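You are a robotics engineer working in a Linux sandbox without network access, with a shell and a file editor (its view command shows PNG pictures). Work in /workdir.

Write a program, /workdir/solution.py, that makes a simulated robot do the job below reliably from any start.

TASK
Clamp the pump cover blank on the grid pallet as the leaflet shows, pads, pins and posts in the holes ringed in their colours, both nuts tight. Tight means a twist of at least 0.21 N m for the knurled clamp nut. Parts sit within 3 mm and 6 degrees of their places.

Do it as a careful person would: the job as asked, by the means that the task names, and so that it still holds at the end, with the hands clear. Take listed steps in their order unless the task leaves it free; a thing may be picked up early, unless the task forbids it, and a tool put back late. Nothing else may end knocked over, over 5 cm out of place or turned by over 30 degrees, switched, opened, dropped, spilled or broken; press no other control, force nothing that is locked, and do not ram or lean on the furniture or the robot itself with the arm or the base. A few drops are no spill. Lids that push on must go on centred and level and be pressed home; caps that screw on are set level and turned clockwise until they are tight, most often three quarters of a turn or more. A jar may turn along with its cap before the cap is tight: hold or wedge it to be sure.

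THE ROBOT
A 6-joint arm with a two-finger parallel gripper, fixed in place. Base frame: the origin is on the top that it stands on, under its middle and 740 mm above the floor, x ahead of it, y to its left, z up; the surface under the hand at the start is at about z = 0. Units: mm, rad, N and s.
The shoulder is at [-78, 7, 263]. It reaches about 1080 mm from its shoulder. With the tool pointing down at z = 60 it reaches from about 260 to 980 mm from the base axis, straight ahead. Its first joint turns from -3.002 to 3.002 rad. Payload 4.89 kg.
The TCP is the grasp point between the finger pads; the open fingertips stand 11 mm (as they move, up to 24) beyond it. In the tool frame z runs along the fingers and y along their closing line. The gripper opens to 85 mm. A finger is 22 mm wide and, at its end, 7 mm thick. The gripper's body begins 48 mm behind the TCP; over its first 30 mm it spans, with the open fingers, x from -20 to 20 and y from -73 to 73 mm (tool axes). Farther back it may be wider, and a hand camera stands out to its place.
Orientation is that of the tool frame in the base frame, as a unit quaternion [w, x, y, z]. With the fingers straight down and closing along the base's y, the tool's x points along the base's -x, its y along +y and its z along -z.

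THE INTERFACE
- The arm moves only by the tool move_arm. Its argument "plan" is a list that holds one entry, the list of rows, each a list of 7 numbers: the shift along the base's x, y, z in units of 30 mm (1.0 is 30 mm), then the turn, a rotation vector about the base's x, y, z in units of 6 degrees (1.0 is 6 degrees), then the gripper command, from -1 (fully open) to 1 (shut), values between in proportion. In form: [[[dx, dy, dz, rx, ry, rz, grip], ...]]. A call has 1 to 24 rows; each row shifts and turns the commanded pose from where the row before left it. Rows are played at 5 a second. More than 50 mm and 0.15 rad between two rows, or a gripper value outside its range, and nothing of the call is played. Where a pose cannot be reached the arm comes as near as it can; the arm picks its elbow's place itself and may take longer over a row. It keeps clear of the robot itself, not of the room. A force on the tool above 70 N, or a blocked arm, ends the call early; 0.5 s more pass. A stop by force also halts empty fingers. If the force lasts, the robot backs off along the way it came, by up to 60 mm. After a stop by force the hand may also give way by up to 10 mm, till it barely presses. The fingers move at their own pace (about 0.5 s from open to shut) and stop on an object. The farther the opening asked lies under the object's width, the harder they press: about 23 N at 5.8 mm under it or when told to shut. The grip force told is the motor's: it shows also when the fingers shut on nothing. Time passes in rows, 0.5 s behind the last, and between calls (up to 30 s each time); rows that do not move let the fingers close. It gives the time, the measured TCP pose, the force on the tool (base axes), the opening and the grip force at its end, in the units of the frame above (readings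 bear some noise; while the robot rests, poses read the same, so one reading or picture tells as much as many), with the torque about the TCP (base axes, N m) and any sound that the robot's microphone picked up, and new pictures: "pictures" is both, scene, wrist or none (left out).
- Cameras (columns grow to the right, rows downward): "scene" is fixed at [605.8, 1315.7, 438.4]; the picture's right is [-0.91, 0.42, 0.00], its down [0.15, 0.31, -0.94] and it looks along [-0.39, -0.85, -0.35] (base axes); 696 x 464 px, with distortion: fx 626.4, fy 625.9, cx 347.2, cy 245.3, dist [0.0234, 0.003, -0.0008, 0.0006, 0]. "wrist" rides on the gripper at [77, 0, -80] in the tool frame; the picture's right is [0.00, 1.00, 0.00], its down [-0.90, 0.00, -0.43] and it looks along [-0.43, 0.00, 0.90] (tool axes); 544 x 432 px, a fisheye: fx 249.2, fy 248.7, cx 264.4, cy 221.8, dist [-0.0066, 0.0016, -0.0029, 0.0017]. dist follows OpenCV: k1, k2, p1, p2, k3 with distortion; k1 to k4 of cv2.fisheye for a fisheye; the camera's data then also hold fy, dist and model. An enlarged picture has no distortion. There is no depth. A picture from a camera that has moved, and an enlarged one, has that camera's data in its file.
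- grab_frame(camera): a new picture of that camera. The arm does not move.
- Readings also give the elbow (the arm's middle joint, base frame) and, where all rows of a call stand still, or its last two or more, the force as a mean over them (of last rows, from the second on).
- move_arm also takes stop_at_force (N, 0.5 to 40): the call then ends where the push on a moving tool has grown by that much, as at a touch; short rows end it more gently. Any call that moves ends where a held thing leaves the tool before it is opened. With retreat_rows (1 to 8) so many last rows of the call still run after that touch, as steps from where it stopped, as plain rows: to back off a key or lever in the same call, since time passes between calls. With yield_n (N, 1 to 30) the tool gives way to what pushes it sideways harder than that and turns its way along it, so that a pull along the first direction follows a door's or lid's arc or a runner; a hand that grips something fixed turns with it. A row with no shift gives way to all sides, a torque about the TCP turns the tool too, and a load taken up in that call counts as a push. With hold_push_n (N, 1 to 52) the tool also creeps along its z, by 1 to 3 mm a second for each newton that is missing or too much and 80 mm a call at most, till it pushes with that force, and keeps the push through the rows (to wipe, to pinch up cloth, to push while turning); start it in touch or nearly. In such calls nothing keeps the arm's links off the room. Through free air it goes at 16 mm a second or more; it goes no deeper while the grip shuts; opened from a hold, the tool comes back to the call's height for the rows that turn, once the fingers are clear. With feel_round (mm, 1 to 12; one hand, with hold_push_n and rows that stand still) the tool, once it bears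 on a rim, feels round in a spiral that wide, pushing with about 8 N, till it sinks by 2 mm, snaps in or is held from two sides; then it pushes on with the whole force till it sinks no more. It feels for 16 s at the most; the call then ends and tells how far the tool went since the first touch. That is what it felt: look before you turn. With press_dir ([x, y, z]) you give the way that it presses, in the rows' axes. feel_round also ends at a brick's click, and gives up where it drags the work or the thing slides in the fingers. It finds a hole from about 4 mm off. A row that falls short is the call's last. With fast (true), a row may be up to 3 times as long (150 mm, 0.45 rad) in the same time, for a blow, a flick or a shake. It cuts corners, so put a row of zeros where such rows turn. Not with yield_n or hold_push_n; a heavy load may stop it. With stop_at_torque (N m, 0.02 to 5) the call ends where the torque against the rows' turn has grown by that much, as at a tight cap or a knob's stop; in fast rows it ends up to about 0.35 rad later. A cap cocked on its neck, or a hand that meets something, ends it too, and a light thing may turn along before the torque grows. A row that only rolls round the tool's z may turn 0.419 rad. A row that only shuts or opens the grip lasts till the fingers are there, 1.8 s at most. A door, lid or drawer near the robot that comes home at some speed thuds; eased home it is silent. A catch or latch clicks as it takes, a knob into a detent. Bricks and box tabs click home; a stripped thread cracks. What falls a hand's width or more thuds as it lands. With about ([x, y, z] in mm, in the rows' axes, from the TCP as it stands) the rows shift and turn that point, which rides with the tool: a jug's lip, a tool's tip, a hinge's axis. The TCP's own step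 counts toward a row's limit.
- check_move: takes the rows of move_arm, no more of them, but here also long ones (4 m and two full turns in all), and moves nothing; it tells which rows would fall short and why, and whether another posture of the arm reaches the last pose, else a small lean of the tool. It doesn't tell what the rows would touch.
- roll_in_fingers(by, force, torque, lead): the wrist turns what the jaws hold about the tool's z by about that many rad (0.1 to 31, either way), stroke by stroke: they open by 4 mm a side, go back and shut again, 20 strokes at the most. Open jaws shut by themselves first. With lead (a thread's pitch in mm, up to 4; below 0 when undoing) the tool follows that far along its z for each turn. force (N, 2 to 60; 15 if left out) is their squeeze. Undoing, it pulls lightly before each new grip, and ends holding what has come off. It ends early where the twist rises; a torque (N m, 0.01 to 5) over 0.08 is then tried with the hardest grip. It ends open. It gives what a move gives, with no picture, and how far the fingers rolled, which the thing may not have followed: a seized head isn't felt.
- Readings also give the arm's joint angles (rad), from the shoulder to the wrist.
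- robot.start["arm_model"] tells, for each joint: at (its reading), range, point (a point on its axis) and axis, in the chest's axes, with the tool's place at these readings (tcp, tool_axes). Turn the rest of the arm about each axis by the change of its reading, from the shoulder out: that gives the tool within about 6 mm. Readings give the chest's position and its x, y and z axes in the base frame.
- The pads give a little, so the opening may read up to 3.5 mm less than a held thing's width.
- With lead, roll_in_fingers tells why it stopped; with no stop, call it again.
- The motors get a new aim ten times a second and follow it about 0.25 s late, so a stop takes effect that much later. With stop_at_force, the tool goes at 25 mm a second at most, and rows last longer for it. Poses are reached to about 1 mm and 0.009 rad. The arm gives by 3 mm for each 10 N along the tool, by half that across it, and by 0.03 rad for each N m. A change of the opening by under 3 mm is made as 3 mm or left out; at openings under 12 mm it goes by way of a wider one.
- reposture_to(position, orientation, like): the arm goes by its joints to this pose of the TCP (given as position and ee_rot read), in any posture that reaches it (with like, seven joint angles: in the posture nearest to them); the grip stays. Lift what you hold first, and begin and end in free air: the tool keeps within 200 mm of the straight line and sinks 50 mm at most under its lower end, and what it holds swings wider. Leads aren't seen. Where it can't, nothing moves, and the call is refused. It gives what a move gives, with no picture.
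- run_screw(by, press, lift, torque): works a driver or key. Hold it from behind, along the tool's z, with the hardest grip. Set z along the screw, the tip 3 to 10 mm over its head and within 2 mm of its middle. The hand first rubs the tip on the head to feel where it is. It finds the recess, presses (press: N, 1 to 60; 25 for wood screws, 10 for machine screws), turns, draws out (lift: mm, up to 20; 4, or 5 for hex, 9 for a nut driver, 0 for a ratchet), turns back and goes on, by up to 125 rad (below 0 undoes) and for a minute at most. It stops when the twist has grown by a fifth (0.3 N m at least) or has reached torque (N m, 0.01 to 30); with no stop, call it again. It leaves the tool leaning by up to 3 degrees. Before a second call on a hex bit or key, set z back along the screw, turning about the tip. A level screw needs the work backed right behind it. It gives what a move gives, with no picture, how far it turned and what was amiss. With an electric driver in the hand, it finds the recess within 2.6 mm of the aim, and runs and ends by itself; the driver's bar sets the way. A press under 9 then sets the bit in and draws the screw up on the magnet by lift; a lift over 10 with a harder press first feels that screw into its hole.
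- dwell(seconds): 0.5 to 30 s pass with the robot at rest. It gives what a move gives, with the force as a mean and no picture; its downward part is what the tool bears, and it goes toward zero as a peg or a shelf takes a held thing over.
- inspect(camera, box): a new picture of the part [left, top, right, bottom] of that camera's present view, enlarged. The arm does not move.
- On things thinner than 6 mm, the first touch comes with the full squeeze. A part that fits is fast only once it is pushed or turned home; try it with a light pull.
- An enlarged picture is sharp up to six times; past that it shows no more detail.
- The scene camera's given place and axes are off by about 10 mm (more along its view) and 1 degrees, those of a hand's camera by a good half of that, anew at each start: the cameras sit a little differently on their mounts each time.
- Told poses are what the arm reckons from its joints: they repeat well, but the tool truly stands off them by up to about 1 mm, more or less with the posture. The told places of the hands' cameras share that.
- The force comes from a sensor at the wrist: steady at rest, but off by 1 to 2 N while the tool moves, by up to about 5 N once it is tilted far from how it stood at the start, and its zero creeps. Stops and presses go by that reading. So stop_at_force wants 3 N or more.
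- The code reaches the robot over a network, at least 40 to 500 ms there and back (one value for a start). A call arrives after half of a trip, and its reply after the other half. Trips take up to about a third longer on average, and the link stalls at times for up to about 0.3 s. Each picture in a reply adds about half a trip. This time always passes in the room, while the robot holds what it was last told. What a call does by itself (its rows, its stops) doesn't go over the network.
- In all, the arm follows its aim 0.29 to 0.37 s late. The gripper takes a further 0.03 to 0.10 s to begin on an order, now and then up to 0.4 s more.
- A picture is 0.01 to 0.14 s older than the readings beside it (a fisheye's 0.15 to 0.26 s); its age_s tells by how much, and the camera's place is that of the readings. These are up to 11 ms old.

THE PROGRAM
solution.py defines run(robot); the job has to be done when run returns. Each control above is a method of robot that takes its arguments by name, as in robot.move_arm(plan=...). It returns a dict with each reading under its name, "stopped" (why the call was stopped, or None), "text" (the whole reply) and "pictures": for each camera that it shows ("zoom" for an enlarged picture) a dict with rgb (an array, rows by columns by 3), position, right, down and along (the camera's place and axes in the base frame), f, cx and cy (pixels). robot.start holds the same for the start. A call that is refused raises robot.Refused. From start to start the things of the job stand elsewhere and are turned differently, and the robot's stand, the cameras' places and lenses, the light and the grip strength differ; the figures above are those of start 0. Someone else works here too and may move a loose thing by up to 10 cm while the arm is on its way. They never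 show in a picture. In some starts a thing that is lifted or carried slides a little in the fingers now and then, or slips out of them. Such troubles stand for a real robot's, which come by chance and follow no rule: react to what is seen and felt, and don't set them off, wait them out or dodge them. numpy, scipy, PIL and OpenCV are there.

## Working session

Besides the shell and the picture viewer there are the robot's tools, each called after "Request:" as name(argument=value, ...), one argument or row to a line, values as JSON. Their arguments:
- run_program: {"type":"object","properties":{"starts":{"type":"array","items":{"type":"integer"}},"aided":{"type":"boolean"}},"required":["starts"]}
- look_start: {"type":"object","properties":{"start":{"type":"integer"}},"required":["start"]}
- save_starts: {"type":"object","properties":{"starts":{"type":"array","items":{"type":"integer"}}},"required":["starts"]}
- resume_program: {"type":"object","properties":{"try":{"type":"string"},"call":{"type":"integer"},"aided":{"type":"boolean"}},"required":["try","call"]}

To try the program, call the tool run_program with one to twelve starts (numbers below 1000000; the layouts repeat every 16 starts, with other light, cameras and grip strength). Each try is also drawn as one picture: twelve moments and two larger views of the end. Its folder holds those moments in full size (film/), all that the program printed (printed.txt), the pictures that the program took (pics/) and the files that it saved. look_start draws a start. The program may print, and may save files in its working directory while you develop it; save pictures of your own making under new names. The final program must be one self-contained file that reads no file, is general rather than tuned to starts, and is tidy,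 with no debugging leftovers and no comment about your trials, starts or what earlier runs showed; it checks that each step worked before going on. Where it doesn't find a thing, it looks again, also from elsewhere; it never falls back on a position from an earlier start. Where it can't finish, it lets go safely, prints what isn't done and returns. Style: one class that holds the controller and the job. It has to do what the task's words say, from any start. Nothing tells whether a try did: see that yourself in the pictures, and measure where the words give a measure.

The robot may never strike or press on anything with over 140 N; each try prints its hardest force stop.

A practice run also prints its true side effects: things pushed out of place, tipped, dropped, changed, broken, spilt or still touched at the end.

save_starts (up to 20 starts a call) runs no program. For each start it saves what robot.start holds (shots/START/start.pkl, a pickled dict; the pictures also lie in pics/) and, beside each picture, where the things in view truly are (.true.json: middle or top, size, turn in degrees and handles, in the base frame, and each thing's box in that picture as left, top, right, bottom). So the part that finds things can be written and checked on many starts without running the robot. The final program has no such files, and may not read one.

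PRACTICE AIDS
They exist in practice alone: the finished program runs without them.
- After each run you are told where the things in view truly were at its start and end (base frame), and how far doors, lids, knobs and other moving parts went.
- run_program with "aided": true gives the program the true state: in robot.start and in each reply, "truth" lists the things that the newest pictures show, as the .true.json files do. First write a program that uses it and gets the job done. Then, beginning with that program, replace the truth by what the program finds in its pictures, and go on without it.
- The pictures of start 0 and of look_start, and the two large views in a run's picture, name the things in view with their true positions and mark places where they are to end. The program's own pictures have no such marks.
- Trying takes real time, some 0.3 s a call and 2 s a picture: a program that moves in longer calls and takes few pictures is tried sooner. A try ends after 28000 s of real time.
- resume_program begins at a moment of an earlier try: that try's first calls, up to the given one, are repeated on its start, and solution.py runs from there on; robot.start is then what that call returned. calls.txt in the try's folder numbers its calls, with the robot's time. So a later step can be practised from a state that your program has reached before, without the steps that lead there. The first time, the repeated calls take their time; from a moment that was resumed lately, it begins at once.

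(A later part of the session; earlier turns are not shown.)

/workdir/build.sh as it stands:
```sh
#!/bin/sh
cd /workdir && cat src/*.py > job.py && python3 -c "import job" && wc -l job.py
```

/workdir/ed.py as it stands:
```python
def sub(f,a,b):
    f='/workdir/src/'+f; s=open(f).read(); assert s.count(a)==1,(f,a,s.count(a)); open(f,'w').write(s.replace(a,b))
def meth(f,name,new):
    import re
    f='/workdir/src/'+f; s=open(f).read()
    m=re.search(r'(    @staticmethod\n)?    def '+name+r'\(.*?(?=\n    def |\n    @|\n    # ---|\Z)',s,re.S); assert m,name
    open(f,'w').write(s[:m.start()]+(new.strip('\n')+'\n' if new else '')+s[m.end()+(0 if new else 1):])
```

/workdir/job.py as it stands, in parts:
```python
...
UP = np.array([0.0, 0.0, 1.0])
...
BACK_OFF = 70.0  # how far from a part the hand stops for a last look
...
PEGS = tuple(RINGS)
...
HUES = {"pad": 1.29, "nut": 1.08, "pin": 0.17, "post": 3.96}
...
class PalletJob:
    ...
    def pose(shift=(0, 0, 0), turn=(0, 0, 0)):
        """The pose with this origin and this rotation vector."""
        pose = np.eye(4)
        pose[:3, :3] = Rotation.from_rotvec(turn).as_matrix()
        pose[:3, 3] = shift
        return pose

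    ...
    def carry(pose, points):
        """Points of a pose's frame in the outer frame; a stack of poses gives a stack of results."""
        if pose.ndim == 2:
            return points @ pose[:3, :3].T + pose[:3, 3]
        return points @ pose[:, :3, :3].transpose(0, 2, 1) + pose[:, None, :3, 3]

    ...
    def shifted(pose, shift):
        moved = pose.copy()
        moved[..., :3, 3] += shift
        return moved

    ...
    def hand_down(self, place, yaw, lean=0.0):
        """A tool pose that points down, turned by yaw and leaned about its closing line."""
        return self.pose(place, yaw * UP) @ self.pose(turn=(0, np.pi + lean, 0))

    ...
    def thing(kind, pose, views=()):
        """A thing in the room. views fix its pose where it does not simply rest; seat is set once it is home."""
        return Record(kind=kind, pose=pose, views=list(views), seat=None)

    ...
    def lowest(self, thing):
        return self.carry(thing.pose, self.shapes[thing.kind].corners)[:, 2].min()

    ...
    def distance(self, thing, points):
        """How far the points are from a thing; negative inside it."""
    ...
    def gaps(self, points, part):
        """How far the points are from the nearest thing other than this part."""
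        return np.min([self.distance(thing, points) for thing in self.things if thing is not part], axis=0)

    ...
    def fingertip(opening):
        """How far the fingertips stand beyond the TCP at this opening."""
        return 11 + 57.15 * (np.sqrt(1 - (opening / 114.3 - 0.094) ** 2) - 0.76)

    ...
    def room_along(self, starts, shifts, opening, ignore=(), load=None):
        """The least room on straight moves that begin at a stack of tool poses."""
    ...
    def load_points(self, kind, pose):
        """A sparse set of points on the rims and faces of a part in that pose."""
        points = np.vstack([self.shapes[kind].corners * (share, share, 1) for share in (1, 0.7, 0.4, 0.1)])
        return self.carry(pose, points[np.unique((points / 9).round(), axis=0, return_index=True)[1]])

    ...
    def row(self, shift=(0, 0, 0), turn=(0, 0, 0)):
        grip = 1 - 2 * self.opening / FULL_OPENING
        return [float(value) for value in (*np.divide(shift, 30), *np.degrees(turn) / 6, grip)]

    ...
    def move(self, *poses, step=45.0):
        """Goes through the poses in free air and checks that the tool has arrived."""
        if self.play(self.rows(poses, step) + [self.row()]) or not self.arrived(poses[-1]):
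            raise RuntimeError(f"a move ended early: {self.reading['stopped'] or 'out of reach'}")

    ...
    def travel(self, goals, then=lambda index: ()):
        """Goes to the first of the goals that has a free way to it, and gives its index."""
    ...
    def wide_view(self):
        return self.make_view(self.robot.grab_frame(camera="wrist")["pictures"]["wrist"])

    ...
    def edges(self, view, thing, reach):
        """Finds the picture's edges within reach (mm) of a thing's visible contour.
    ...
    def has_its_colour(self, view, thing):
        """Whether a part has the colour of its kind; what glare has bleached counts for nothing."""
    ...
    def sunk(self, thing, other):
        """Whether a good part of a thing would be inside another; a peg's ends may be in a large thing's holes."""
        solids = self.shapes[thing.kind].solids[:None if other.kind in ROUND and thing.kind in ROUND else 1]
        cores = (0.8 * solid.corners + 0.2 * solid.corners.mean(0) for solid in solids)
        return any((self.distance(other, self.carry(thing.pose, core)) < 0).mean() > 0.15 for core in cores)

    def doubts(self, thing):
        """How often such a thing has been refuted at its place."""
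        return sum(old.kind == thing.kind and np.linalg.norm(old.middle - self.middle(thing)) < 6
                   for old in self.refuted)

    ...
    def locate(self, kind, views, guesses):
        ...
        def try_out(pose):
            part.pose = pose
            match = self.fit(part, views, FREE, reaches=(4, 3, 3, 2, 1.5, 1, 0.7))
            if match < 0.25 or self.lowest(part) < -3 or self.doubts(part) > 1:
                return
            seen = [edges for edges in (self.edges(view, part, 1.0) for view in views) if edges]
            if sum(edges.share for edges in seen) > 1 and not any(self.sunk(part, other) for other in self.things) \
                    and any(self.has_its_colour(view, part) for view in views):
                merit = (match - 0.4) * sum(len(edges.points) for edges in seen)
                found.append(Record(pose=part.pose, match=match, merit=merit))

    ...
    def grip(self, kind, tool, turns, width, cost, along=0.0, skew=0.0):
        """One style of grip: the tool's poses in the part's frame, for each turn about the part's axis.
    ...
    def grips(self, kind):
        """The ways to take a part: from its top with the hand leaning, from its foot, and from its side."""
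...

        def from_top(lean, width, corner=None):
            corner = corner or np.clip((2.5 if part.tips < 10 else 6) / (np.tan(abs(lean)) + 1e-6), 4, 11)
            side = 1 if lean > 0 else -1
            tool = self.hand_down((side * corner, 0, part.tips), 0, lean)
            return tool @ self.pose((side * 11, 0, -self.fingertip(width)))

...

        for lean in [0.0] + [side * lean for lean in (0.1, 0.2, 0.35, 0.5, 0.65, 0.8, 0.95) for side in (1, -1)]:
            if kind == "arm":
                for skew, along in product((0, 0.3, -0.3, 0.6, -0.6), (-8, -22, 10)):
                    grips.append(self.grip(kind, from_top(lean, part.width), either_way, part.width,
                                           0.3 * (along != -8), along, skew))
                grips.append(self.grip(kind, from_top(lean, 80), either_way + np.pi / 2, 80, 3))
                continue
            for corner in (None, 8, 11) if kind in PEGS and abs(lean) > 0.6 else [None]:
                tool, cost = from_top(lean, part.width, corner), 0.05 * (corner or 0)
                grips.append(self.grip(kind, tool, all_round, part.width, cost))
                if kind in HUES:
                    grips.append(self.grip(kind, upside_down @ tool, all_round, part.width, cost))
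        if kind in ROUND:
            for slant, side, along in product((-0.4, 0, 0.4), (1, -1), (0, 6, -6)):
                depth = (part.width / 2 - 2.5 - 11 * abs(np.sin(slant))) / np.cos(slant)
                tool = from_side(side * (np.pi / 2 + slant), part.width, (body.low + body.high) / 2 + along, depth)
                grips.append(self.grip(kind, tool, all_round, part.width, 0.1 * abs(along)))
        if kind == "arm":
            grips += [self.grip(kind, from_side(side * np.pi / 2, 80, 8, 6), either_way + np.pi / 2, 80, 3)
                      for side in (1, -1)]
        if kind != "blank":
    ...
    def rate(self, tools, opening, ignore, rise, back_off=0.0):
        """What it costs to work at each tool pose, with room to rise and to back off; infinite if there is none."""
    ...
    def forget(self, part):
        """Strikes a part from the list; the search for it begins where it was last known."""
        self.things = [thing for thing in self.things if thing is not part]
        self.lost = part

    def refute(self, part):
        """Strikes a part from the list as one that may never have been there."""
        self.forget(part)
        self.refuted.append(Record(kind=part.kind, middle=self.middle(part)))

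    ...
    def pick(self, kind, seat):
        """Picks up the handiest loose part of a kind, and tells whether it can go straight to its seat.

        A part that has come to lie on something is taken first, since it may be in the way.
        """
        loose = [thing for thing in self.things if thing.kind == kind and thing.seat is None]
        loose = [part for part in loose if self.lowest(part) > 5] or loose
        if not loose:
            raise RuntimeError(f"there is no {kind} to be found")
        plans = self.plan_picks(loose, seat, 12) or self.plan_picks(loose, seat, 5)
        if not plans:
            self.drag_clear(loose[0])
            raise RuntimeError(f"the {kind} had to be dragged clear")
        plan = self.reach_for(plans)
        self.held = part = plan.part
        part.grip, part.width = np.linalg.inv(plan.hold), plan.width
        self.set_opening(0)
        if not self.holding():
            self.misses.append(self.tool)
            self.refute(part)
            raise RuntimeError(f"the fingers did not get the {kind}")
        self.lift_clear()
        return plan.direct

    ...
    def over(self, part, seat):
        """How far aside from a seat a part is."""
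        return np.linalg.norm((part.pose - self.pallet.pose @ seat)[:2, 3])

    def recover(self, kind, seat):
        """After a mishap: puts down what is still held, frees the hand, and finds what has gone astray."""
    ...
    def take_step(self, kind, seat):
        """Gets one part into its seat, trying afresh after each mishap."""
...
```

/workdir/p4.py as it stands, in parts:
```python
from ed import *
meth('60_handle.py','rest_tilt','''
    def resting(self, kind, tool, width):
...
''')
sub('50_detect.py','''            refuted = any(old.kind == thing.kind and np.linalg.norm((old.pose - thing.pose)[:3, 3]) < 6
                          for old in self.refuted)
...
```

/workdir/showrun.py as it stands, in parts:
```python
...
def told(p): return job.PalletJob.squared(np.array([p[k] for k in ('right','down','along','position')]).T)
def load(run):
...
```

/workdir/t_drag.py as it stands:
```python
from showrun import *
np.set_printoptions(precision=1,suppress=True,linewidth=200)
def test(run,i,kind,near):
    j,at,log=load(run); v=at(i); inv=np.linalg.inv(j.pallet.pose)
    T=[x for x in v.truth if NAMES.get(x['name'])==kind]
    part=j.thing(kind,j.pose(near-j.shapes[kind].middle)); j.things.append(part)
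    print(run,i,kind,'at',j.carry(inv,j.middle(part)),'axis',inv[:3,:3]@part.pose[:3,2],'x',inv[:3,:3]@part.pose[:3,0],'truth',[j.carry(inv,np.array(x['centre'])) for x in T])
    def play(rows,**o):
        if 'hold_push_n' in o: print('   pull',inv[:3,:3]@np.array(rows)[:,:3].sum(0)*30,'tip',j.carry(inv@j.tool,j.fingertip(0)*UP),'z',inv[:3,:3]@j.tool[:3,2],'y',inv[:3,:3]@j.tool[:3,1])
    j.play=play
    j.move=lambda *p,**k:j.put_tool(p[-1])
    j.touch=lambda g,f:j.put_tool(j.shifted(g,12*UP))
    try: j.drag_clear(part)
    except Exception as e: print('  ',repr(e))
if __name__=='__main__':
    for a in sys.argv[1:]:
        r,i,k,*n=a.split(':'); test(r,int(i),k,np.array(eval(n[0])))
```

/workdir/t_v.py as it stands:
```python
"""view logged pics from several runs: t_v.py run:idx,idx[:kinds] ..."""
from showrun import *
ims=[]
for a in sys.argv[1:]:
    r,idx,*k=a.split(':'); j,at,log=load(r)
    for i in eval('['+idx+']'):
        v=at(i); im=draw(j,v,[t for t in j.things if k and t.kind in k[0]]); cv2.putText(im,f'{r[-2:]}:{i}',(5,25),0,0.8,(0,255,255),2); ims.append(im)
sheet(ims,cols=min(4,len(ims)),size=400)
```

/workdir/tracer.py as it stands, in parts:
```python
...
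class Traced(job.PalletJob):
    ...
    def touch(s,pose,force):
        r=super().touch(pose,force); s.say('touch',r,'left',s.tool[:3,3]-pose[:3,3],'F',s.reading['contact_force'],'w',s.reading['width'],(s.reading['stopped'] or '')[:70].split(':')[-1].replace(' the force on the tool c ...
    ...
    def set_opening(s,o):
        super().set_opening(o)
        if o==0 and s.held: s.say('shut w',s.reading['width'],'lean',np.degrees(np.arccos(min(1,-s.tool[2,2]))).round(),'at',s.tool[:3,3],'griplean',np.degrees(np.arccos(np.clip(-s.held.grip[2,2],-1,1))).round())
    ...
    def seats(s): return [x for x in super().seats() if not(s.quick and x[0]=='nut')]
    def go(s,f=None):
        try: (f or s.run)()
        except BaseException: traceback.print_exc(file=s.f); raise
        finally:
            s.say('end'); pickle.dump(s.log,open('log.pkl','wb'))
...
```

Request:
run_program(
  starts=[0],
  aided=true,
)

```text
start 0: the program ran to its end; ended at 431 s after 262 calls; force stops 0; side effects: none; picture: runs/027_start0/film.png
truly, at the start (base frame, mm): rest pad middle [331.0, 452.0, 16.0], turned 111.0 degrees; rest pad middle [87.0, 407.0, 16.0], turned 93.0 degrees; rest pad middle [-9.0, 408.0, 16.0], turned -173.0 degrees; locating pin middle [356.0, 253.0, 24.0], turned -84.0 degrees; locating pin middle [265.0, 330.0, 24.0], turned 139.0 degrees; heel post middle [85.0, 491.0, 26.0], turned 0.0 degrees; heel post middle [287.0, 395.0, 26.0], turned 129.0 degrees; pump cover blank middle [278.0, 673.0, 17.0], turned 93.0 degrees; clamp arm middle [206.0, 821.0, 8.0], turned 170.0 degrees; thick washer middle [105.0, 641.0, 5.0], turned 89.0 degrees; clamp arm middle [-69.0, 734.0, 8.0], turned 157.0 degrees; thick washer middle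 [148.0, 741.0, 5.0], turned 32.0 degrees; knurled clamp nut middle [48.0, 732.0, 7.0], turned -123.0 degrees; knurled clamp nut middle [50.0, 572.0, 7.0], turned 159.0 degrees; pallet leaflet middle [-155.0, 469.0, 133.0], turned 94.0 degrees; grid pallet middle [178.0, 450.0, 42.0], turned 90.0 degrees
truly, at the end (base frame, mm): rest pad middle [331.0, 452.0, 16.0], turned 111.0 degrees; rest pad middle [87.0, 407.0, 16.0], turned 93.0 degrees; rest pad middle [-9.0, 408.0, 16.0], turned -173.0 degrees; locating pin middle [356.0, 253.0, 24.0], turned -84.0 degrees; locating pin middle [265.0, 330.0, 24.0], turned 139.0 degrees; heel post middle [85.0, 491.0, 26.0], turned 0.0 degrees; heel post middle [287.0, 395.0, 26.0], turned 129.0 degrees; pump cover blank middle [278.0, 673.0, 17.0], turned 93.0 degrees; clamp arm middle [206.0, 821.0, 8.0], turned 170.0 degrees; thick washer middle [105.0, 641.0, 5.0], turned 89.0 degrees; clamp arm middle [-69.0, 734.0, 8.0], turned 157.0 degrees; thick washer middle [169.0, 452.0, 23.0], turned -82.0 degrees; knurled clamp nut middle [48.0, 732.0, 7.0], turned -123.0 degrees; knurled clamp nut middle [50.0, 572.0, 7.0], turned 159.0 degrees; grid pallet middle [178.0, 450.0, 42.0], turned 90.0 degrees; pin holder middle [150.0, 190.0, 9.0], turned 90.0 degrees
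Cannot look at [ 15. 210.]: no free way leads there.
```

```bash
cd /workdir && grep -E 'DRAG|TEXT|!!|Error' runs/027_start0/trace.txt | cut -c20-250
```

```text
] DRAG washer 4 0 14 0 from [-24. -21.  23.] pull [-25.  17.   0.] went [-25.5  16.8   0. ] part [-13.  12.   0.] 0 F [0.8, -1.8, 6.0] None
] DRAG washer 4 0 14 5 from [-13.  -7.  23.] pull [-30.   1.  -0.] went [-29.3   1.1  -0.1] part [-24.   1.   0.] 0 F [1.3, -1.4, 3.3] None
] DRAG washer 2 0 14 0 from [-12.  17.  23.] pull [29. -8. -0.] went [29.7 -8.6 -2.5] part [ 5. -1.  0.] 0 F [-0.1, -0.6, -0.1] None
] DRAG washer 1 0 14 0 from [-13.  12.  23.] pull [29. -9. -0.] went [28.3 -8.6 -2.1] part [ 2. -1.  0.] 0 F [-0.3, 0.1, 0.2] None
] DRAG washer 8 0 14 0 from [-14.  10.  23.] pull [23. 19.  0.] went [22. 20.  0.] part [10. 11.  0.] 0 F [-2.0, -3.2, 6.9] None
] DRAG washer 4 0.5 14 0 from [-3. -0. 23.] pull [-22.  20.   0.] went [-21.8  21.3   0.1] part [-22.  20.   0.] 0 F [1.9, -2.8, 3.7] None
] DRAG washer 2 0.5 14 0 from [17. 22. 23.] pull [29. -7. -0.] went [29.3 -6.   1.4] part [16. -3.  0.] 0 F [-0.2, -0.7, 3.1] None
] DRAG washer 4 0 7 0 from [14.  6. 23.] pull [30. -3. -0.] went [29.8 -3.2 -3. ] part [ 2. -1.  0.] 0 F [0.0, -0.7, -0.2] None
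] DRAG washer 4 0 14 0 from [13.  4. 23.] pull [ 28. -11.  -0.] went [ 27.9 -11.7  -4.2] part [ 2. -1.  0.] 0 F [-0.5, -0.3, 0.9] None
] DRAG washer 4 0 14 5 from [12.  2. 23.] pull [28. 10.  0.] went [28.   9.7 -0.1] part [19.  7.  0.] 0 F [-2.6, -0.8, 3.9] None
] DRAG washer 2 0 14 0 from [ 19. -17.  23.] pull [-30.  -3.  -0.] went [-29.4  -3.3  -0.7] part [-10.  -1.   0.] 0 F [0.2, -0.2, -0.2] None
] DRAG washer 1 0 14 0 from [18. -7. 23.] pull [-18. -24.  -0.] went [-17.8 -23.2  -0.3] part [-1. -5.  0.] 0 F [0.3, -0.4, 0.1] None
] DRAG washer 8 0 14 0 from [13. -6. 23.] pull [-30.   4.   0.] went [-28.5   4.9  -0.1] part [-19.   4.   0.] 0 F [3.5, -0.4, 7.2] None
] DRAG washer 4 0.5 14 0 from [17. 13. 23.] pull [ 20. -22.  -0.] went [ 21.6 -22.1   0.1] part [ 19. -18.   0.] 0 F [-0.5, -1.2, 2.7] None
] DRAG washer 2 0.5 14 0 from [-1. -6. 23.] pull [-28.  11.   0.] went [-28.2  11.    0.3] part [-20.   8.   0.] 0 F [1.4, -1.6, 3.5] None
] DRAG washer 4 0 7 0 from [ 7. 14. 23.] pull [ 26. -16.  -0.] went [ 25.9 -15.6  -1.1] part [ 8. -5.  0.] 0 F [-0.8, -0.1, 0.0] None
```

```bash
cd /workdir && sed -n 260,282p runs/025_start19/trace.txt | cut -c1-170; python t_v.py 025_start19:104,105,106,109,119:washer; python - <<'E'
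from showrun import *
np.set_printoptions(precision=1,suppress=True,linewidth=200)
j,at,log=load('025_start19')
for i in 104,105,106,107,110:
    v=at(i); inv=np.linalg.inv(j.pallet.pose); print(i,[j.carry(inv,np.array(x['centre'])) for x in v.truth if 'washer' in x['name']], j.carry(inv,j.tool[:3,3]), inv[:3,:3]@j.tool[:3,2], inv[:3,:3]@j.tool[:3,1],log[i]['opening'])
E
```

```text
[ 526   1209s 1211r]       add washer [ 568.95 -257.66   23.24] tilt 8 m0.73 pic104 err [ 0.95 -0.66  0.24] tilt 0
[ 526   1209s 1211r]     search    
[ 526   1209s 1211r]     search    
[ 526   1209s 1211r] mount washer 
[ 531   1226s 1223r]   again washer pic105 tilt 0 err [ 0.54 -0.25 -0.79] tilt 0
[ 533   1233s 1226r]   touch False left [0. 0. 0.] F [0.9, 0.7, 1.6] w 26.9 
[ 534   1235s 1229r]   shut w 22.1 lean 46.0 at [ 571.6  -269.49   43.67] griplean 46.0
[ 539   1244s 1235r]   DROP washer [-69.  -0. 106.] [([-63.0, 14.0, 23.0], 0), ([68.0, -100.0, 5.0], 0)]
[ 539   1244s 1235r]   !! RuntimeError('a move ended early: out of reach')
[ 539   1244s 1235r] recover washer 
[ 540   1247s 1237r]   examine_seat washer  
[ 543   1251s 1241r]     fit pallet pic106 m=0.89 moved [-0.03 -0.12  0.  ] [-0.  0.  0.] err [ 0.63 -0.88  0.31] tilt 0
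[ 543   1251s 1241r]     examine washer  
[ 552   1264s 1273r]       add washer [ 562.62 -241.1    24.73] tilt 28 m0.74 pic109 err [ 0.62 -0.1   1.73] tilt 0
[ 552   1264s 1273r]   find_again 
[ 552   1264s 1273r]     search    
[ 552   1264s 1273r]     search    
[ 552   1264s 1273r]     search    
[ 552   1264s 1273r] mount washer 
[ 552   1264s 1274r]   drag_clear washer
[ 553   1278s 1279r]     !! drag_clear RuntimeError('no free way leads there')
[ 553   1278s 1279r] recover washer 
[ 553   1278s 1279r]   examine_seat washer  
104 [array([-69.6,  29.8,  22.9]), array([  68.3, -100.3,    4.9])] [-114.2   49.6  197.5] [ 0.3  0.2 -0.9] [-0.8  0.5 -0.2] 0.0
105 [array([-69.6,  29.8,  22.9]), array([  68.3, -100.3,    4.9])] [-87.6  82.4 102. ] [ 0.2 -0.6 -0.8] [-1.  -0.3 -0. ] 26.9
106 [array([-63.5,  13.8,  22.9]), array([  68.3, -100.3,    4.9])] [-24.8  41.  235.8] [-0.  0. -1.] [-0.9 -0.5 -0. ] 29.9
107 [array([-63.5,  13.7,  22.9]), array([  68.3, -100.4,    4.9])] [-95.3  44.6 193. ] [-0.  0. -1.] [-0.9 -0.5  0. ] 29.9
110 [array([-63.5,  13.7,  22.9]), array([  68.3, -100.4,    4.9])] [-24.1  40.9 235.8] [ 0.  0. -1.] [-0.9 -0.5 -0. ] 0.0
```

View /workdir/t.png

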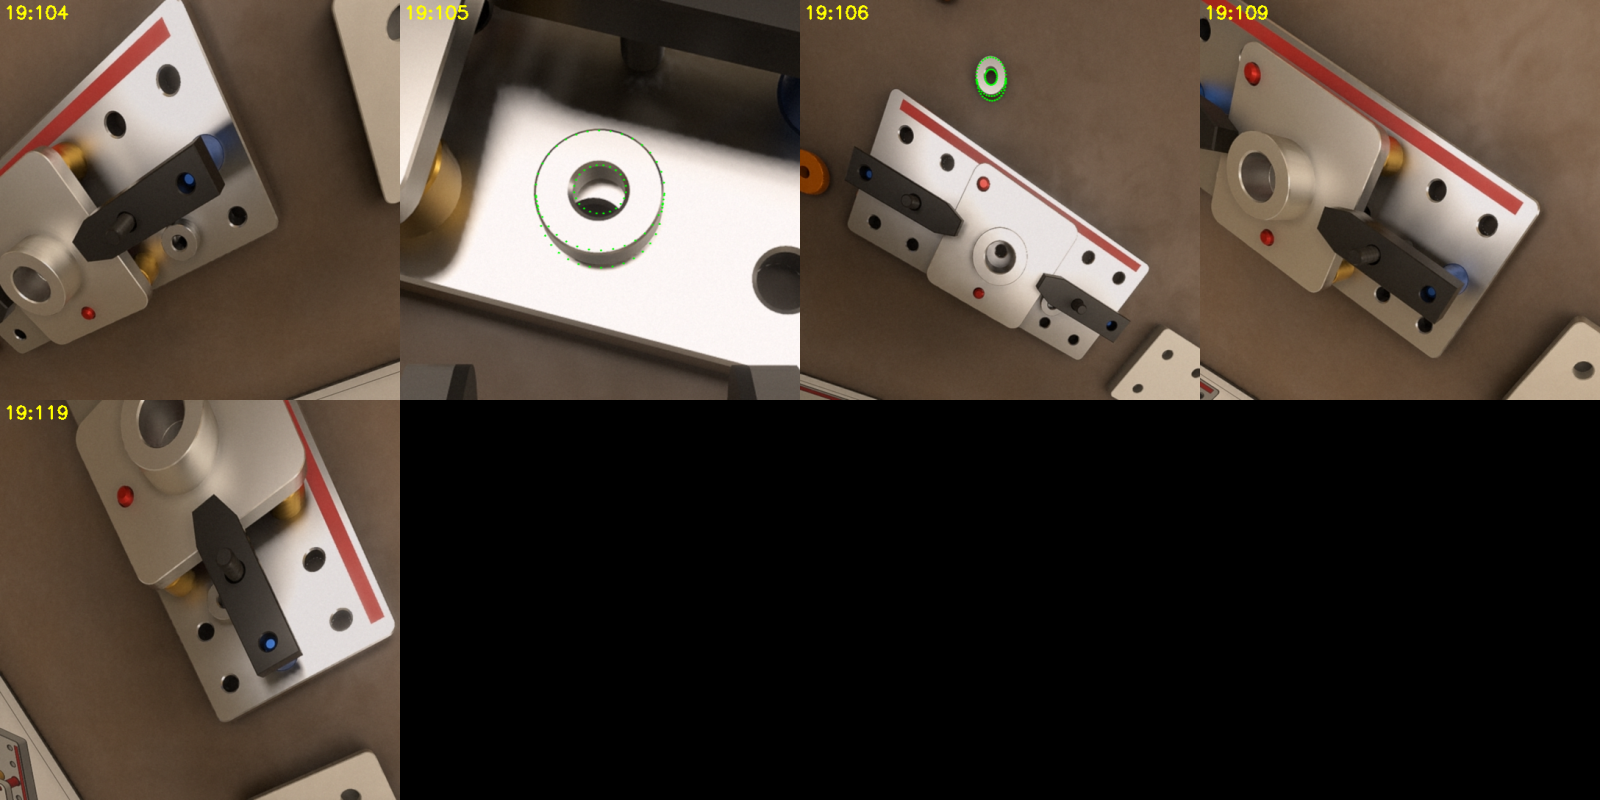

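```bash
cd /workdir && grep -n -E 'add arm|DROP arm|mount arm|examine.* arm|!!' runs/025_start23/trace.txt | cut -c1-150 | sed -n '1,60p' | awk '!/examine /' | head -40;  grep -c 'examine arm' runs/025_start23/trace.txt
```

```text
17:[  65    139s  161r]   add arm [  75.69 -262.01    7.99] tilt 0 m0.00 pic19 err [-0.31 -0.01 -0.01] tilt 0
18:[  65    139s  161r]   add arm [ 145.52 -458.69    7.99] tilt 0 m0.00 pic19 err [-0.48 -0.69 -0.01] tilt 0
26:[  78    170s  184r]   !! RuntimeError('a move ended early: out of reach')
69:[ 164    328s  341r]   !! RuntimeError('a move ended early: out of reach')
92:[ 208    412s  404r]   !! RuntimeError('a move ended early: out of reach')
103:[ 226    465s  495r]   !! look_again RuntimeError('the blank is no longer where it was')
123:[ 260    540s  556r]   !! RuntimeError('a move ended early: out of reach')
149:[ 311    637s  653r] mount arm 
153:[ 325    667s  678r]   DROP arm [-74.  24. 106.] [([374.0, 37.0, 8.0], 0), ([-76.0, 75.0, 8.0], 0)]
154:[ 325    667s  678r]   !! RuntimeError('a move ended early: out of reach')
156:[ 326    669s  679r]   examine_seat arm  
159:[ 338    683s  721r]       add arm [ 525.83 -300.2     8.  ] tilt 0 m0.00 pic68 err [-0.17 -0.2   0.  ] tilt 0
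164:[ 338    683s  721r] mount arm 
169:[ 353    734s  750r]   DROP arm [ 79. 147.  35.] [([375.0, 65.0, 8.0], 0), ([-76.0, 75.0, 8.0], 0)]
170:[ 353    734s  750r]   !! RuntimeError('a move ended early: out of reach')
179:[ 408    872s  977r]       add arm [ 396.08 -458.5    14.56] tilt 90 m0.59 pic87 err [-129.92 -158.5     6.56] tilt 0
182:[ 408    872s  977r] mount arm 
190:[ 426    918s 1014r] mount arm 
193:[ 434    940s 1029r]   !! pick RuntimeError('the arm had to be dragged clear')
199:[ 461    999s 1129r]       add arm [ 544.98 -458.43   44.91] tilt 88 m0.70 pic99 err [  17.98 -233.43  -13.09] tilt 0
202:[ 461    999s 1129r] mount arm 
205:[ 468   1027s 1149r]   !! pick RuntimeError('the arm had to be dragged clear')
219:[ 568   1286s 1502r]       add arm [  74.6  -291.52    8.  ] tilt 0 m0.00 pic132 err [-0.4  -0.52  0.  ] tilt 0
221:[ 568   1286s 1503r] mount arm 
234:[ 600   1352s 1549r]   !! RuntimeError('a move ended early: out of reach')
246:[ 617   1386s 1591r]   !! RuntimeError('a move ended early: out of reach')
279:[ 683   1501s 1721r]   !! RuntimeError('a move ended early: out of reach')
303:[ 720   1696s 2015r]   !! RuntimeError('a move ended early: out of reach')
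17
```

```bash
cd /workdir && sed -n 164,182p runs/025_start23/trace.txt | cut -c1-150; python t_v.py 025_start23:70,71,72,73,85,86,87,99:arm
```

```text
[ 338    683s  721r] mount arm 
[ 344    714s  738r]   again arm pic69 tilt 0 err [ 0.29 -0.13 -0.11] tilt 0
[ 346    720s  741r]   touch False left [0. 0. 0.] F [0.0, 0.5, 0.3] w 33.8 
[ 347    722s  743r]   shut w 22.0 lean 20.0 at [  82.93 -273.99   30.31] griplean 20.0
[ 350    726s  745r]   TEXT [  87.02 -342.22   56.34] 0.0 ['stopped in row 7: the held thing left the tool; the commanded pose is now the measured one
[ 353    734s  750r]   DROP arm [ 79. 147.  35.] [([375.0, 65.0, 8.0], 0), ([-76.0, 75.0, 8.0], 0)]
[ 353    734s  750r]   !! RuntimeError('a move ended early: out of reach')
[ 353    734s  750r] recover arm 
[ 354    737s  751r]   find_again 
[ 354    737s  751r]     search    
[ 363    756s  774r]     examine arm 
[ 372    770s  815r]     examine arm 
[ 381    796s  875r]     examine arm 
[ 390    822s  908r]     examine arm 
[ 399    846s  948r]     examine arm 
[ 408    872s  977r]       add arm [ 396.08 -458.5    14.56] tilt 90 m0.59 pic87 err [-129.92 -158.5     6.56] tilt 0
[ 408    872s  977r]     search    
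[ 408    872s  977r]     search    
[ 408    872s  977r] mount arm 
```

View /workdir/t.png

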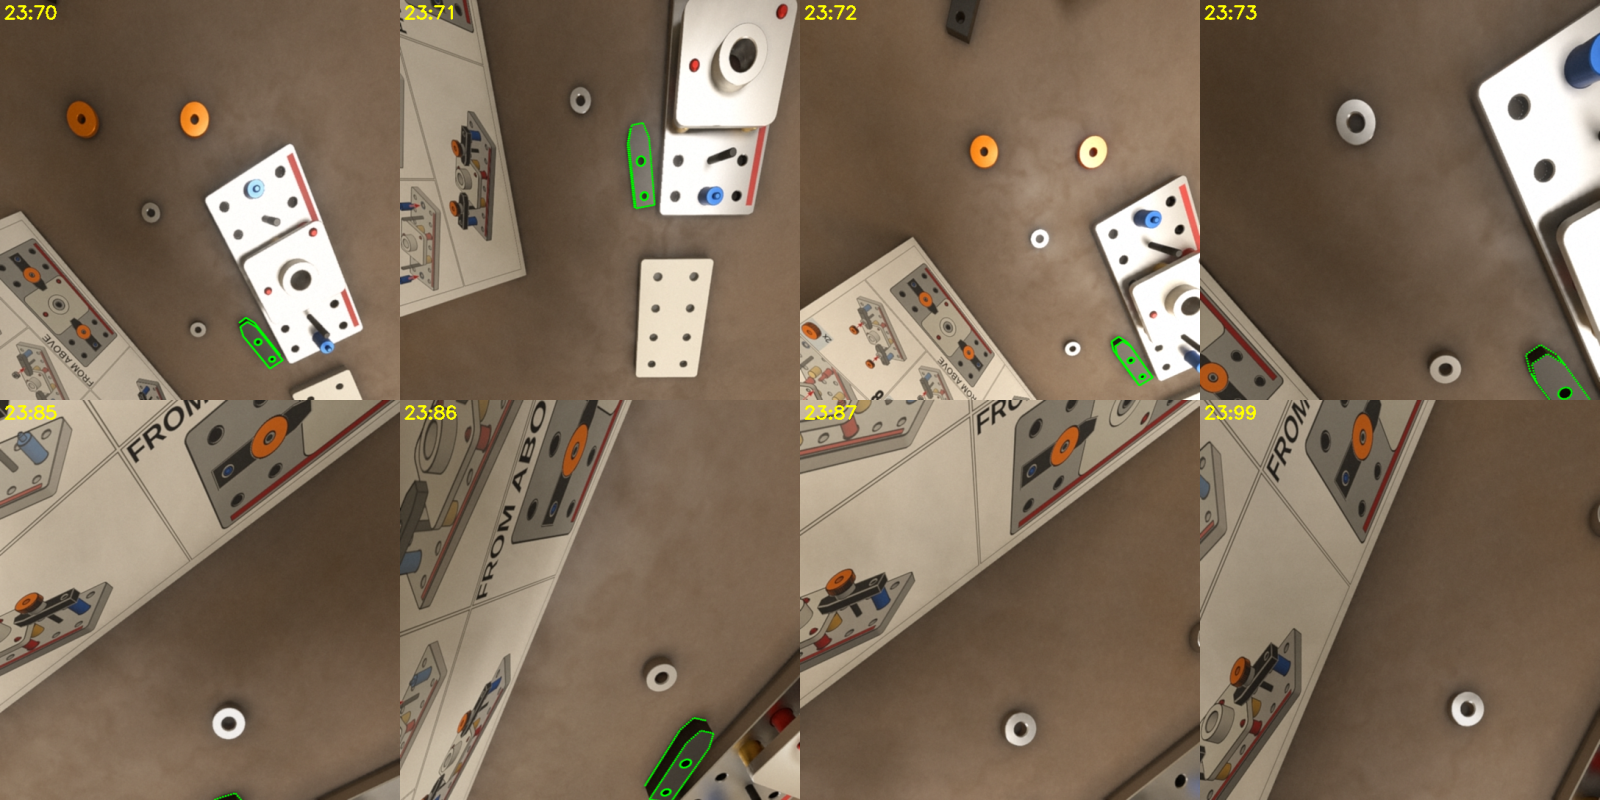

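```bash
cd /workdir && cat ed.py && cat > e3.py <<'E'
from ed import *
H='60_handle'; D='50_detect'
sub(H,'''        def from_top(lean, width, corner=None):
            corner = corner or np.clip((2.5 if part.tips < 10 else 6) / (np.tan(abs(lean)) + 1e-6), 4, 11)
            side = 1 if lean > 0 else -1
            tool = self.hand_down((side * corner, 0, part.tips), 0, lean)
''','''        def from_top(lean, width, corner=None, lower=0.0):
            corner = corner or np.clip((2.5 if part.tips < 10 else 6) / (np.tan(abs(lean)) + 1e-6), 4, 11)
            side = 1 if lean > 0 else -1
            tool = self.hand_down((side * corner, 0, part.tips - lower), 0, lean)
''')
sub(H,'''            for corner in (None, 8, 11) if kind in PEGS and abs(lean) > 0.6 else [None]:
                tool, cost = from_top(lean, part.width, corner), 0.05 * (corner or 0)
                grips.append(self.grip(kind, tool, all_round, part.width, cost))
                if kind in HUES:
                    grips.append(self.grip(kind, upside_down @ tool, all_round, part.width, cost))
''','''            tools = [from_top(lean, part.width)]
            if kind in HUES:
                tools.append(upside_down @ tools[0])
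            if kind in PEGS and abs(lean) > 0.6:
                clear_of_table = 22 * np.cos(lean) - part.width / 2 + 2
                tools += [from_top(lean, part.width, clear_of_table, lower) for lower in (1.5, 8)]
            grips += [self.grip(kind, tool, all_round, part.width, 0.1 * rank) for rank, tool in enumerate(tools)]
''')
sub(H,'''            self.misses.append(self.tool)
            self.refute(part)
            raise RuntimeError(f"the fingers did not get the {kind}")
''','''            self.misses.append(self.tool)
            if self.reading["width"] < 3:
                self.refute(part)
            raise RuntimeError(f"the fingers did not get the {kind}")
''')
meth(H,'drag_clear','''    def plan_drags(self, part):
        """Ways to drag a part to a freer place: a pose with the edge of the shut tips on its top, and a pull."""
        body = self.carry(part.pose, self.shapes[part.kind].solids[0].corners)
        top = np.r_[body[:, :2].mean(0), body[:, 2].max()]
        points = self.load_points(part.kind, self.shifted(part.pose, 3 * UP))
        angles = np.arange(24) * np.pi / 12
        pulls = np.vstack([length * np.c_[np.cos(angles), np.sin(angles), 0 * angles] for length in (15, 30, 45)])
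        passing = self.gaps(points + np.array([0.3, 0.6, 1])[:, None, None, None] * pulls[:, None], part).min((0, 2))
        pulls = pulls[passing > min(self.gaps(points, part).min(), 1) - 1.5]
        pulls = pulls[np.argsort(0.05 * np.linalg.norm(pulls, axis=1) - self.gaps(top + 20 * UP + pulls, part))]
        tools, costs = [], []
        for lean, (x, y) in product((0.4, 0.7, 1.0), ((1, 0), (-1, 0), (0, 1), (0, -1))):
            edge = self.pose(turn=(lean * y, -lean * x, 0)) @ self.pose((-11 * x, -7 * y, -self.fingertip(0)))
            for aside, yaw in product(product((0, 4, -4), (0, 4, -4), [0]), angles):
                tools.append(self.hand_down(top + aside, yaw) @ edge)
                costs.append(abs(y) + 0.2 * np.linalg.norm(aside))
        costs += self.rate(np.array(tools), 0, [part], 5, BACK_OFF)
        tools = np.array(tools)[np.argsort(costs)[:min(np.isfinite(costs).sum(), 80)]]
        return [(tool, pull) for pull in pulls[:12] for tool in tools[self.room_along(tools, pull, 0, [part]) > 0][:2]]

    def drag_clear(self, part):
        """Drags a part that the fingers cannot get round to a freer place."""
        ways = self.plan_drags(part)
        try:
            self.set_opening(0)
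            tool, pull = ways[self.travel([tool @ self.pose(-BACK_OFF * UP) for tool, _ in ways])]
            self.move(self.shifted(tool, 5 * UP), step=15)
            met = self.touch(self.shifted(tool, -8 * UP), 5)
            if met:
                rows = self.rows([self.shifted(self.tool, pull)], 1.6)
                self.play([self.row()] * 4 + rows, hold_push_n=5, press_dir=[0, 0, -1])
            raised = self.shifted(self.tool, 6 * UP)
            self.move(raised, raised @ self.pose(-BACK_OFF * UP), step=15)
            if not met:
                raise RuntimeError(f"there is no {part.kind} where one seemed to be")
        except RuntimeError:
            self.refute(part)
            raise
        part.pose = self.shifted(part.pose, pull / 2)
        self.forget(part)
''')
sub(D,'''    def doubts(self, thing):''','''    def could_lie(self, part):
        """Whether a part could truly be where it is taken to be: resting on something and inside nothing."""
        points = self.load_points(part.kind, part.pose)
        props = [thing for thing in self.things if thing.kind != "leaflet" and self.distance(thing, points).min() < 6]
        return -3 < self.lowest(part) < (np.inf if props else 8) and not any(self.sunk(part, other) for other in self.things)

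    def doubts(self, thing):''')
sub(D,'''            if match < 0.25 or self.lowest(part) < -3 or self.doubts(part) > 1:
                return
            seen = [edges for edges in (self.edges(view, part, 1.0) for view in views) if edges]
            if sum(edges.share for edges in seen) > 1 and not any(self.sunk(part, other) for other in self.things) \\
                    and any(self.has_its_colour(view, part) for view in views):
''','''            if match < 0.25 or self.doubts(part) > 1 or not self.could_lie(part):
                return
            seen = [edges for edges in (self.edges(view, part, 1.0) for view in views) if edges]
            if sum(edges.share for edges in seen) > 1 and any(self.has_its_colour(view, part) for view in views):
''')
E
python e3.py && ./build.sh && sed -i 's/j.put_tool(j.shifted(g,12\*UP))/(j.put_tool(j.shifted(g,8*UP)),True)[1]/' t_drag.py && time python t_drag.py 025_start19:86:washer:565.06,-249.04,22.84 025_start19:109:washer:562,-241,22.9  025_start29:113:washer:455.78,-252.84,23.09 025_start29:117:washer:455.2,-252,22.8   2>&1 | cut -c1-250
```

```text
def sub(f,a,b):
    f='/workdir/src/'+f; s=open(f).read(); assert s.count(a)==1,(f,a,s.count(a)); open(f,'w').write(s.replace(a,b))
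def meth(f,name,new):
    import re
    f='/workdir/src/'+f; s=open(f).read()
    m=re.search(r'(    @staticmethod\n)?    def '+name+r'\(.*?(?=\n    def |\n    @|\n    # ---|\Z)',s,re.S); assert m,name
    open(f,'w').write(s[:m.start()]+(new.strip('\n')+'\n' if new else '')+s[m.end()+(0 if new else 1):])Traceback (most recent call last):
  File "/workdir/e3.py", line 3, in <module>
    sub(H,'''        def from_top(lean, width, corner=None):
    ~~~^^^^^^^^^^^^^^^^^^^^^^^^^^^^^^^^^^^^^^^^^^^^^^^^^^^^^
                corner = corner or np.clip((2.5 if part.tips < 10 else 6) / (np.tan(abs(lean)) + 1e-6), 4, 11)
                ^^^^^^^^^^^^^^^^^^^^^^^^^^^^^^^^^^^^^^^^^^^^^^^^^^^^^^^^^^^^^^^^^^^^^^^^^^^^^^^^^^^^^^^^^^^^^^
    ...<5 lines>...
                tool = self.hand_down((side * corner, 0, part.tips - lower), 0, lean)
                ^^^^^^^^^^^^^^^^^^^^^^^^^^^^^^^^^^^^^^^^^^^^^^^^^^^^^^^^^^^^^^^^^^^^^
    ''')
    ^^^^
  File "/workdir/ed.py", line 2, in sub
    f='/workdir/src/'+f; s=open(f).read(); assert s.count(a)==1,(f,a,s.count(a)); open(f,'w').write(s.replace(a,b))
                           ~~~~^^^
FileNotFoundError: [Errno 2] No such file or directory: '/workdir/src/60_handle'
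```

```bash
cd /workdir && sed -i "s/H='60_handle'; D='50_detect'/H='60_handle.py'; D='50_detect.py'/" e3.py && python e3.py && ./build.sh && sed -i 's/j.put_tool(j.shifted(g,12\*UP))/(j.put_tool(j.shifted(g,8*UP)),True)[1]/' t_drag.py && time python t_drag.py 025_start19:86:washer:565.06,-249.04,22.84 025_start19:109:washer:562,-241,22.9  025_start29:113:washer:455.78,-252.84,23.09 025_start29:117:washer:455.2,-252,22.8   2>&1 | cut -c1-250
```

```text
1667 job.py
025_start19 86 washer at [-66.7  21.7  22.8] axis [ 0. -0.  1.] x [-1. -0.  0.] truth [array([-65.6,  21.7,  22.9]), array([  68.3, -100.4,    4.9])]
   pull [-11.9  43.4   0. ] tip [-66.6  19.3  30.4] z [ 0.  -0.4 -0.9] y [ 0.  -0.9  0.4]
025_start19 109 washer at [-63.5  13.7  22.8] axis [ 0. -0.  1.] x [-1. -0.  0.] truth [array([-63.5,  13.7,  22.9]), array([  68.3, -100.4,    4.9])]
   pull [-11.9  43.4   0. ] tip [-63.5  12.3  32.2] z [ 0.  -0.6 -0.8] y [-0.   0.8 -0.6]
025_start29 113 washer at [-55.7  29.2  23. ] axis [ 0. -0.  1.] x [-1.  0.  0.] truth [array([-54.9,  30.4,  23. ]), array([180.3, 203.1,   5. ])]
   pull [-11.6  43.5   0. ] tip [-69.5  30.6  32.2] z [-0.4 -0.1 -0.9] y [ 0.3 -1.  -0. ]
025_start29 117 washer at [-54.9  28.3  22.8] axis [ 0. -0.  1.] x [-1.  0.  0.] truth [array([-54.7,  29.3,  23. ]), array([180.6, 202.9,   5. ])]
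   pull [-11.6  43.5   0. ] tip [-68.7  29.7  31.9] z [-0.4 -0.1 -0.9] y [-0.3  1.   0. ]
real	0m4.247s
user	0m6.836s
sys	0m0.527s
```

```bash
cd /workdir && cat >> tracer.py <<'E'

def resumed(robot,run,idx):
    """a Traced job with the state of a logged picture"""
    from showrun import told
    log=pickle.load(open(f'/workdir/runs/{run}/log.pkl','rb')); e=log[idx]
    class R:
        Refused=robot.Refused
        start=robot.move_arm(plan=[[[0,0,0,0,0,0,max(-1,1-2*e['opening']/85)]]],pictures='wrist')
        def __getattr__(s,n): return getattr(robot,n)
    t=Traced(R()); t.mounts=[np.linalg.inv(x['measured'])@told(x['pic']) for x in log[:idx]]
    t.camera_fix=e['fix']; t.joint_errors=e['dq']; t.opening=e['opening']; t.wide_view()
    t.things=[t.thing(k,p) for k,p,_,_ in e['things']]
    t.pallet=[x for x in t.things if x.kind=='pallet'][0]; steps=t.seats()
    for x,y in zip(t.things,e['things']):
        if y[2]: x.seat=min((s for k,s in steps if k==x.kind),key=lambda s:t.over(x,s))
    return t,steps
E
cat > solution.py <<'E'
import sys
sys.path.insert(0,'/workdir')
import tracer, numpy as np
def run(robot):
    t,steps=tracer.resumed(robot,'025_start19',109)
    def f():
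        t.lost=t.thing('washer',t.pose((562,-241,18)))
        t.recover(*steps[10]); t.take_step(*steps[10]); t.take_step(*steps[11])
    t.go(f)
E
```

```text
(no output)
```

Request:
resume_program(
  try="025_start19",
  call=552,
  aided=true,
)

```text
start 19: the program ran to its end; ended at 1772 s after 199 calls; force stops 0; side effects: none; picture: runs/028_start19/film.png
truly, at the start (base frame, mm): rest pad middle [720.0, -79.0, 16.0], turned 41.0 degrees; rest pad middle [608.0, -340.0, 16.0], turned 40.0 degrees; rest pad middle [766.0, -128.0, 16.0], turned 3.0 degrees; locating pin middle [562.0, -320.0, 24.0], turned 89.0 degrees; locating pin middle [828.0, -148.0, 24.0], turned -34.0 degrees; heel post middle [907.0, -245.0, 26.0], turned -44.0 degrees; heel post middle [658.0, -354.0, 26.0], turned -173.0 degrees; pump cover blank middle [235.0, -236.0, 17.0], turned -155.0 degrees; clamp arm middle [168.0, -485.0, 8.0], turned -129.0 degrees; thick washer middle [522.0, -359.0, 5.0], turned -141.0 degrees; clamp arm middle [108.0, -244.0, 8.0], turned -54.0 degrees; thick washer middle [431.0, -126.0, 5.0], turned 103.0 degrees; knurled clamp nut middle [329.0, -255.0, 7.0], turned -98.0 degrees; knurled clamp nut middle [377.0, -91.0, 7.0], turned -16.0 degrees; pallet leaflet middle [502.0, -529.0, 133.0], turned -173.0 degrees
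truly, at the end (base frame, mm): rest pad middle [533.0, -262.0, 22.0], turned 11.0 degrees; rest pad middle [533.0, -192.0, 22.0], turned 71.0 degrees; rest pad middle [463.0, -226.0, 22.0], turned -180.0 degrees; locating pin middle [497.0, -261.0, 30.0], turned 147.0 degrees; locating pin middle [463.0, -191.0, 30.0], turned 11.0 degrees; heel post middle [393.0, -226.0, 32.0], turned -119.0 degrees; heel post middle [603.0, -227.0, 32.0], turned -93.0 degrees; pump cover blank middle [497.0, -227.0, 55.0], turned 179.0 degrees; clamp arm middle [422.0, -226.0, 58.0], turned -179.0 degrees; thick washer middle [428.0, -226.0, 71.0], turned -75.0 degrees; clamp arm middle [574.0, -227.0, 58.0], turned 0.0 degrees; thick washer middle [568.0, -227.0, 71.0], turned 104.0 degrees; knurled clamp nut middle [329.0, -255.0, 7.0], turned -98.0 degrees; knurled clamp nut middle [377.0, -91.0, 7.0], turned -16.0 degrees; grid pallet middle [498.0, -223.0, 42.0], turned 180.0 degrees; pallet leaflet middle [502.0, -529.0, 133.0], turned -173.0 degrees
Setback with the washer: the washer had to be dragged clear.
Setback with the washer: the washer had to be dragged clear.
Setback with the washer: the washer had to be dragged clear.
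Setback with the washer: the washer had to be dragged clear.
Setback with the washer: the washer had to be dragged clear.
Setback with the washer: the washer had to be dragged clear.
```

```bash
cd /workdir; d=$(ls -d runs/028*); echo $d; grep -v -E 'search|find_again' $d/trace.txt | cut -c1-170 | head -60
```

```text
runs/028_start19
[   1   1266s    1r] recover washer 
[   1   1266s    1r]   examine_seat washer  
[   4   1270s    5r]     fit pallet pic2 m=0.89 moved [ 0.15 -0.13 -0.  ] [-0.  0. -0.] err [ 0.77 -1.    0.31] tilt 0
[   4   1270s    5r]     examine washer  
[  13   1284s   30r]       add washer [ 563.17 -242.2    23.11] tilt 0 m0.73 pic5 err [ 1.17 -1.2   0.11] tilt 0
[  13   1284s   30r] mount washer 
[  13   1284s   30r]   drag_clear washer
[  19   1314s   44r]     touch True left [-0.75 -0.53  5.83] F [0.7, 0.8, 2.9] w 0.0 e
[  22   1325s   53r]   !! pick RuntimeError('the washer had to be dragged clear')
[  22   1325s   53r] recover washer 
[  22   1325s   53r]   examine_seat washer  
[  25   1329s   56r]     fit pallet pic6 m=0.84 moved [ 0.11  0.27 -0.  ] [ 0. -0. -0.] err [ 0.88 -0.73  0.31] tilt 0
[  25   1329s   56r]     examine washer  
[  34   1341s   77r]       add washer [ 567.31 -248.59   23.22] tilt 0 m0.74 pic9 err [ 1.31 -1.59  0.22] tilt 0
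[  34   1341s   77r] mount washer 
[  34   1341s   78r]   drag_clear washer
[  39   1368s   90r]     touch True left [ 0.03 -0.04  5.97] F [0.6, 0.3, 1.5] w 0.0 e
[  42   1379s  101r]   !! pick RuntimeError('the washer had to be dragged clear')
[  42   1379s  101r] recover washer 
[  42   1379s  101r]   examine_seat washer  
[  45   1383s  104r]     fit pallet pic10 m=0.81 moved [-0.17 -0.21 -0.01] [-0. -0.  0.] err [ 0.71 -0.94  0.3 ] tilt 0
[  45   1383s  104r]     examine washer  
[  54   1396s  125r]       add washer [ 568.2  -257.63   22.89] tilt 0 m0.67 pic13 err [ 1.2  -0.63 -0.11] tilt 0
[  54   1396s  125r] mount washer 
[  54   1396s  126r]   drag_clear washer
[  59   1422s  139r]     touch True left [-0.3  -1.12  7.35] F [-0.2, 0.1, 2.0] w 0.0 e
[  62   1433s  149r]   !! pick RuntimeError('the washer had to be dragged clear')
[  62   1433s  149r] recover washer 
[  62   1433s  149r]   examine_seat washer  
[  65   1437s  152r]     fit pallet pic14 m=0.83 moved [ 0.05  0.16 -0.  ] [ 0.   -0.   -0.01] err [ 0.76 -0.78  0.3 ] tilt 0
[  65   1437s  152r]     examine washer  
[  74   1449s  178r]       add washer [ 566.48 -257.44   23.35] tilt 0 m0.69 pic17 err [ 1.48 -0.44  0.35] tilt 0
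[  74   1449s  178r] mount washer 
[  74   1449s  179r]   drag_clear washer
[  79   1477s  193r]     touch True left [-0.38 -1.52  6.69] F [0.2, 0.4, 1.8] w 0.0 e
[  82   1488s  204r]   !! pick RuntimeError('the washer had to be dragged clear')
[  82   1488s  204r] recover washer 
[  82   1488s  204r]   examine_seat washer  
[  85   1492s  207r]     fit pallet pic18 m=0.84 moved [0.07 0.08 0.  ] [ 0. -0.  0.] err [ 0.83 -0.71  0.3 ] tilt 0
[  85   1492s  207r]     examine washer  
[  94   1505s  237r]       add washer [ 566.21 -258.21   23.32] tilt 0 m0.71 pic21 err [ 1.21 -1.21  0.32] tilt 0
[  94   1505s  237r] mount washer 
[  94   1505s  238r]   drag_clear washer
[  99   1532s  252r]     touch True left [ 0.   -0.64  7.02] F [0.1, 0.5, 2.4] w 0.0 e
[ 102   1543s  261r]   !! pick RuntimeError('the washer had to be dragged clear')
[ 102   1543s  261r] recover washer 
[ 102   1543s  261r]   examine_seat washer  
[ 105   1547s  264r]     fit pallet pic22 m=0.83 moved [-0.04 -0.12 -0.  ] [ 0. -0. -0.] err [ 0.79 -0.83  0.3 ] tilt 0
[ 105   1547s  264r]     examine washer  
[ 114   1559s  289r]       add washer [ 566.18 -258.1    23.14] tilt 0 m0.72 pic25 err [ 1.18 -1.1   0.14] tilt 0
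[ 114   1559s  289r] mount washer 
[ 114   1559s  290r]   drag_clear washer
[ 119   1587s  304r]     touch True left [-0.17 -1.36  7.1 ] F [0.2, 0.4, 1.9] w 0.0 e
[ 122   1598s  314r]   !! pick RuntimeError('the washer had to be dragged clear')
[ 122   1598s  314r] recover washer 
[ 122   1598s  314r]   examine_seat washer  
[ 125   1602s  317r]     fit pallet pic26 m=0.86 moved [-0.11  0.15 -0.  ] [ 0. -0.  0.] err [ 0.68 -0.68  0.3 ] tilt 0
[ 125   1602s  317r]     examine washer  
[ 134   1614s  342r]       add washer [ 549.18 -296.18   10.85] tilt 90 m0.00 pic29 err [ 0.18 -1.18 -0.15] tilt 90
[ 134   1614s  342r] mount washer 
```

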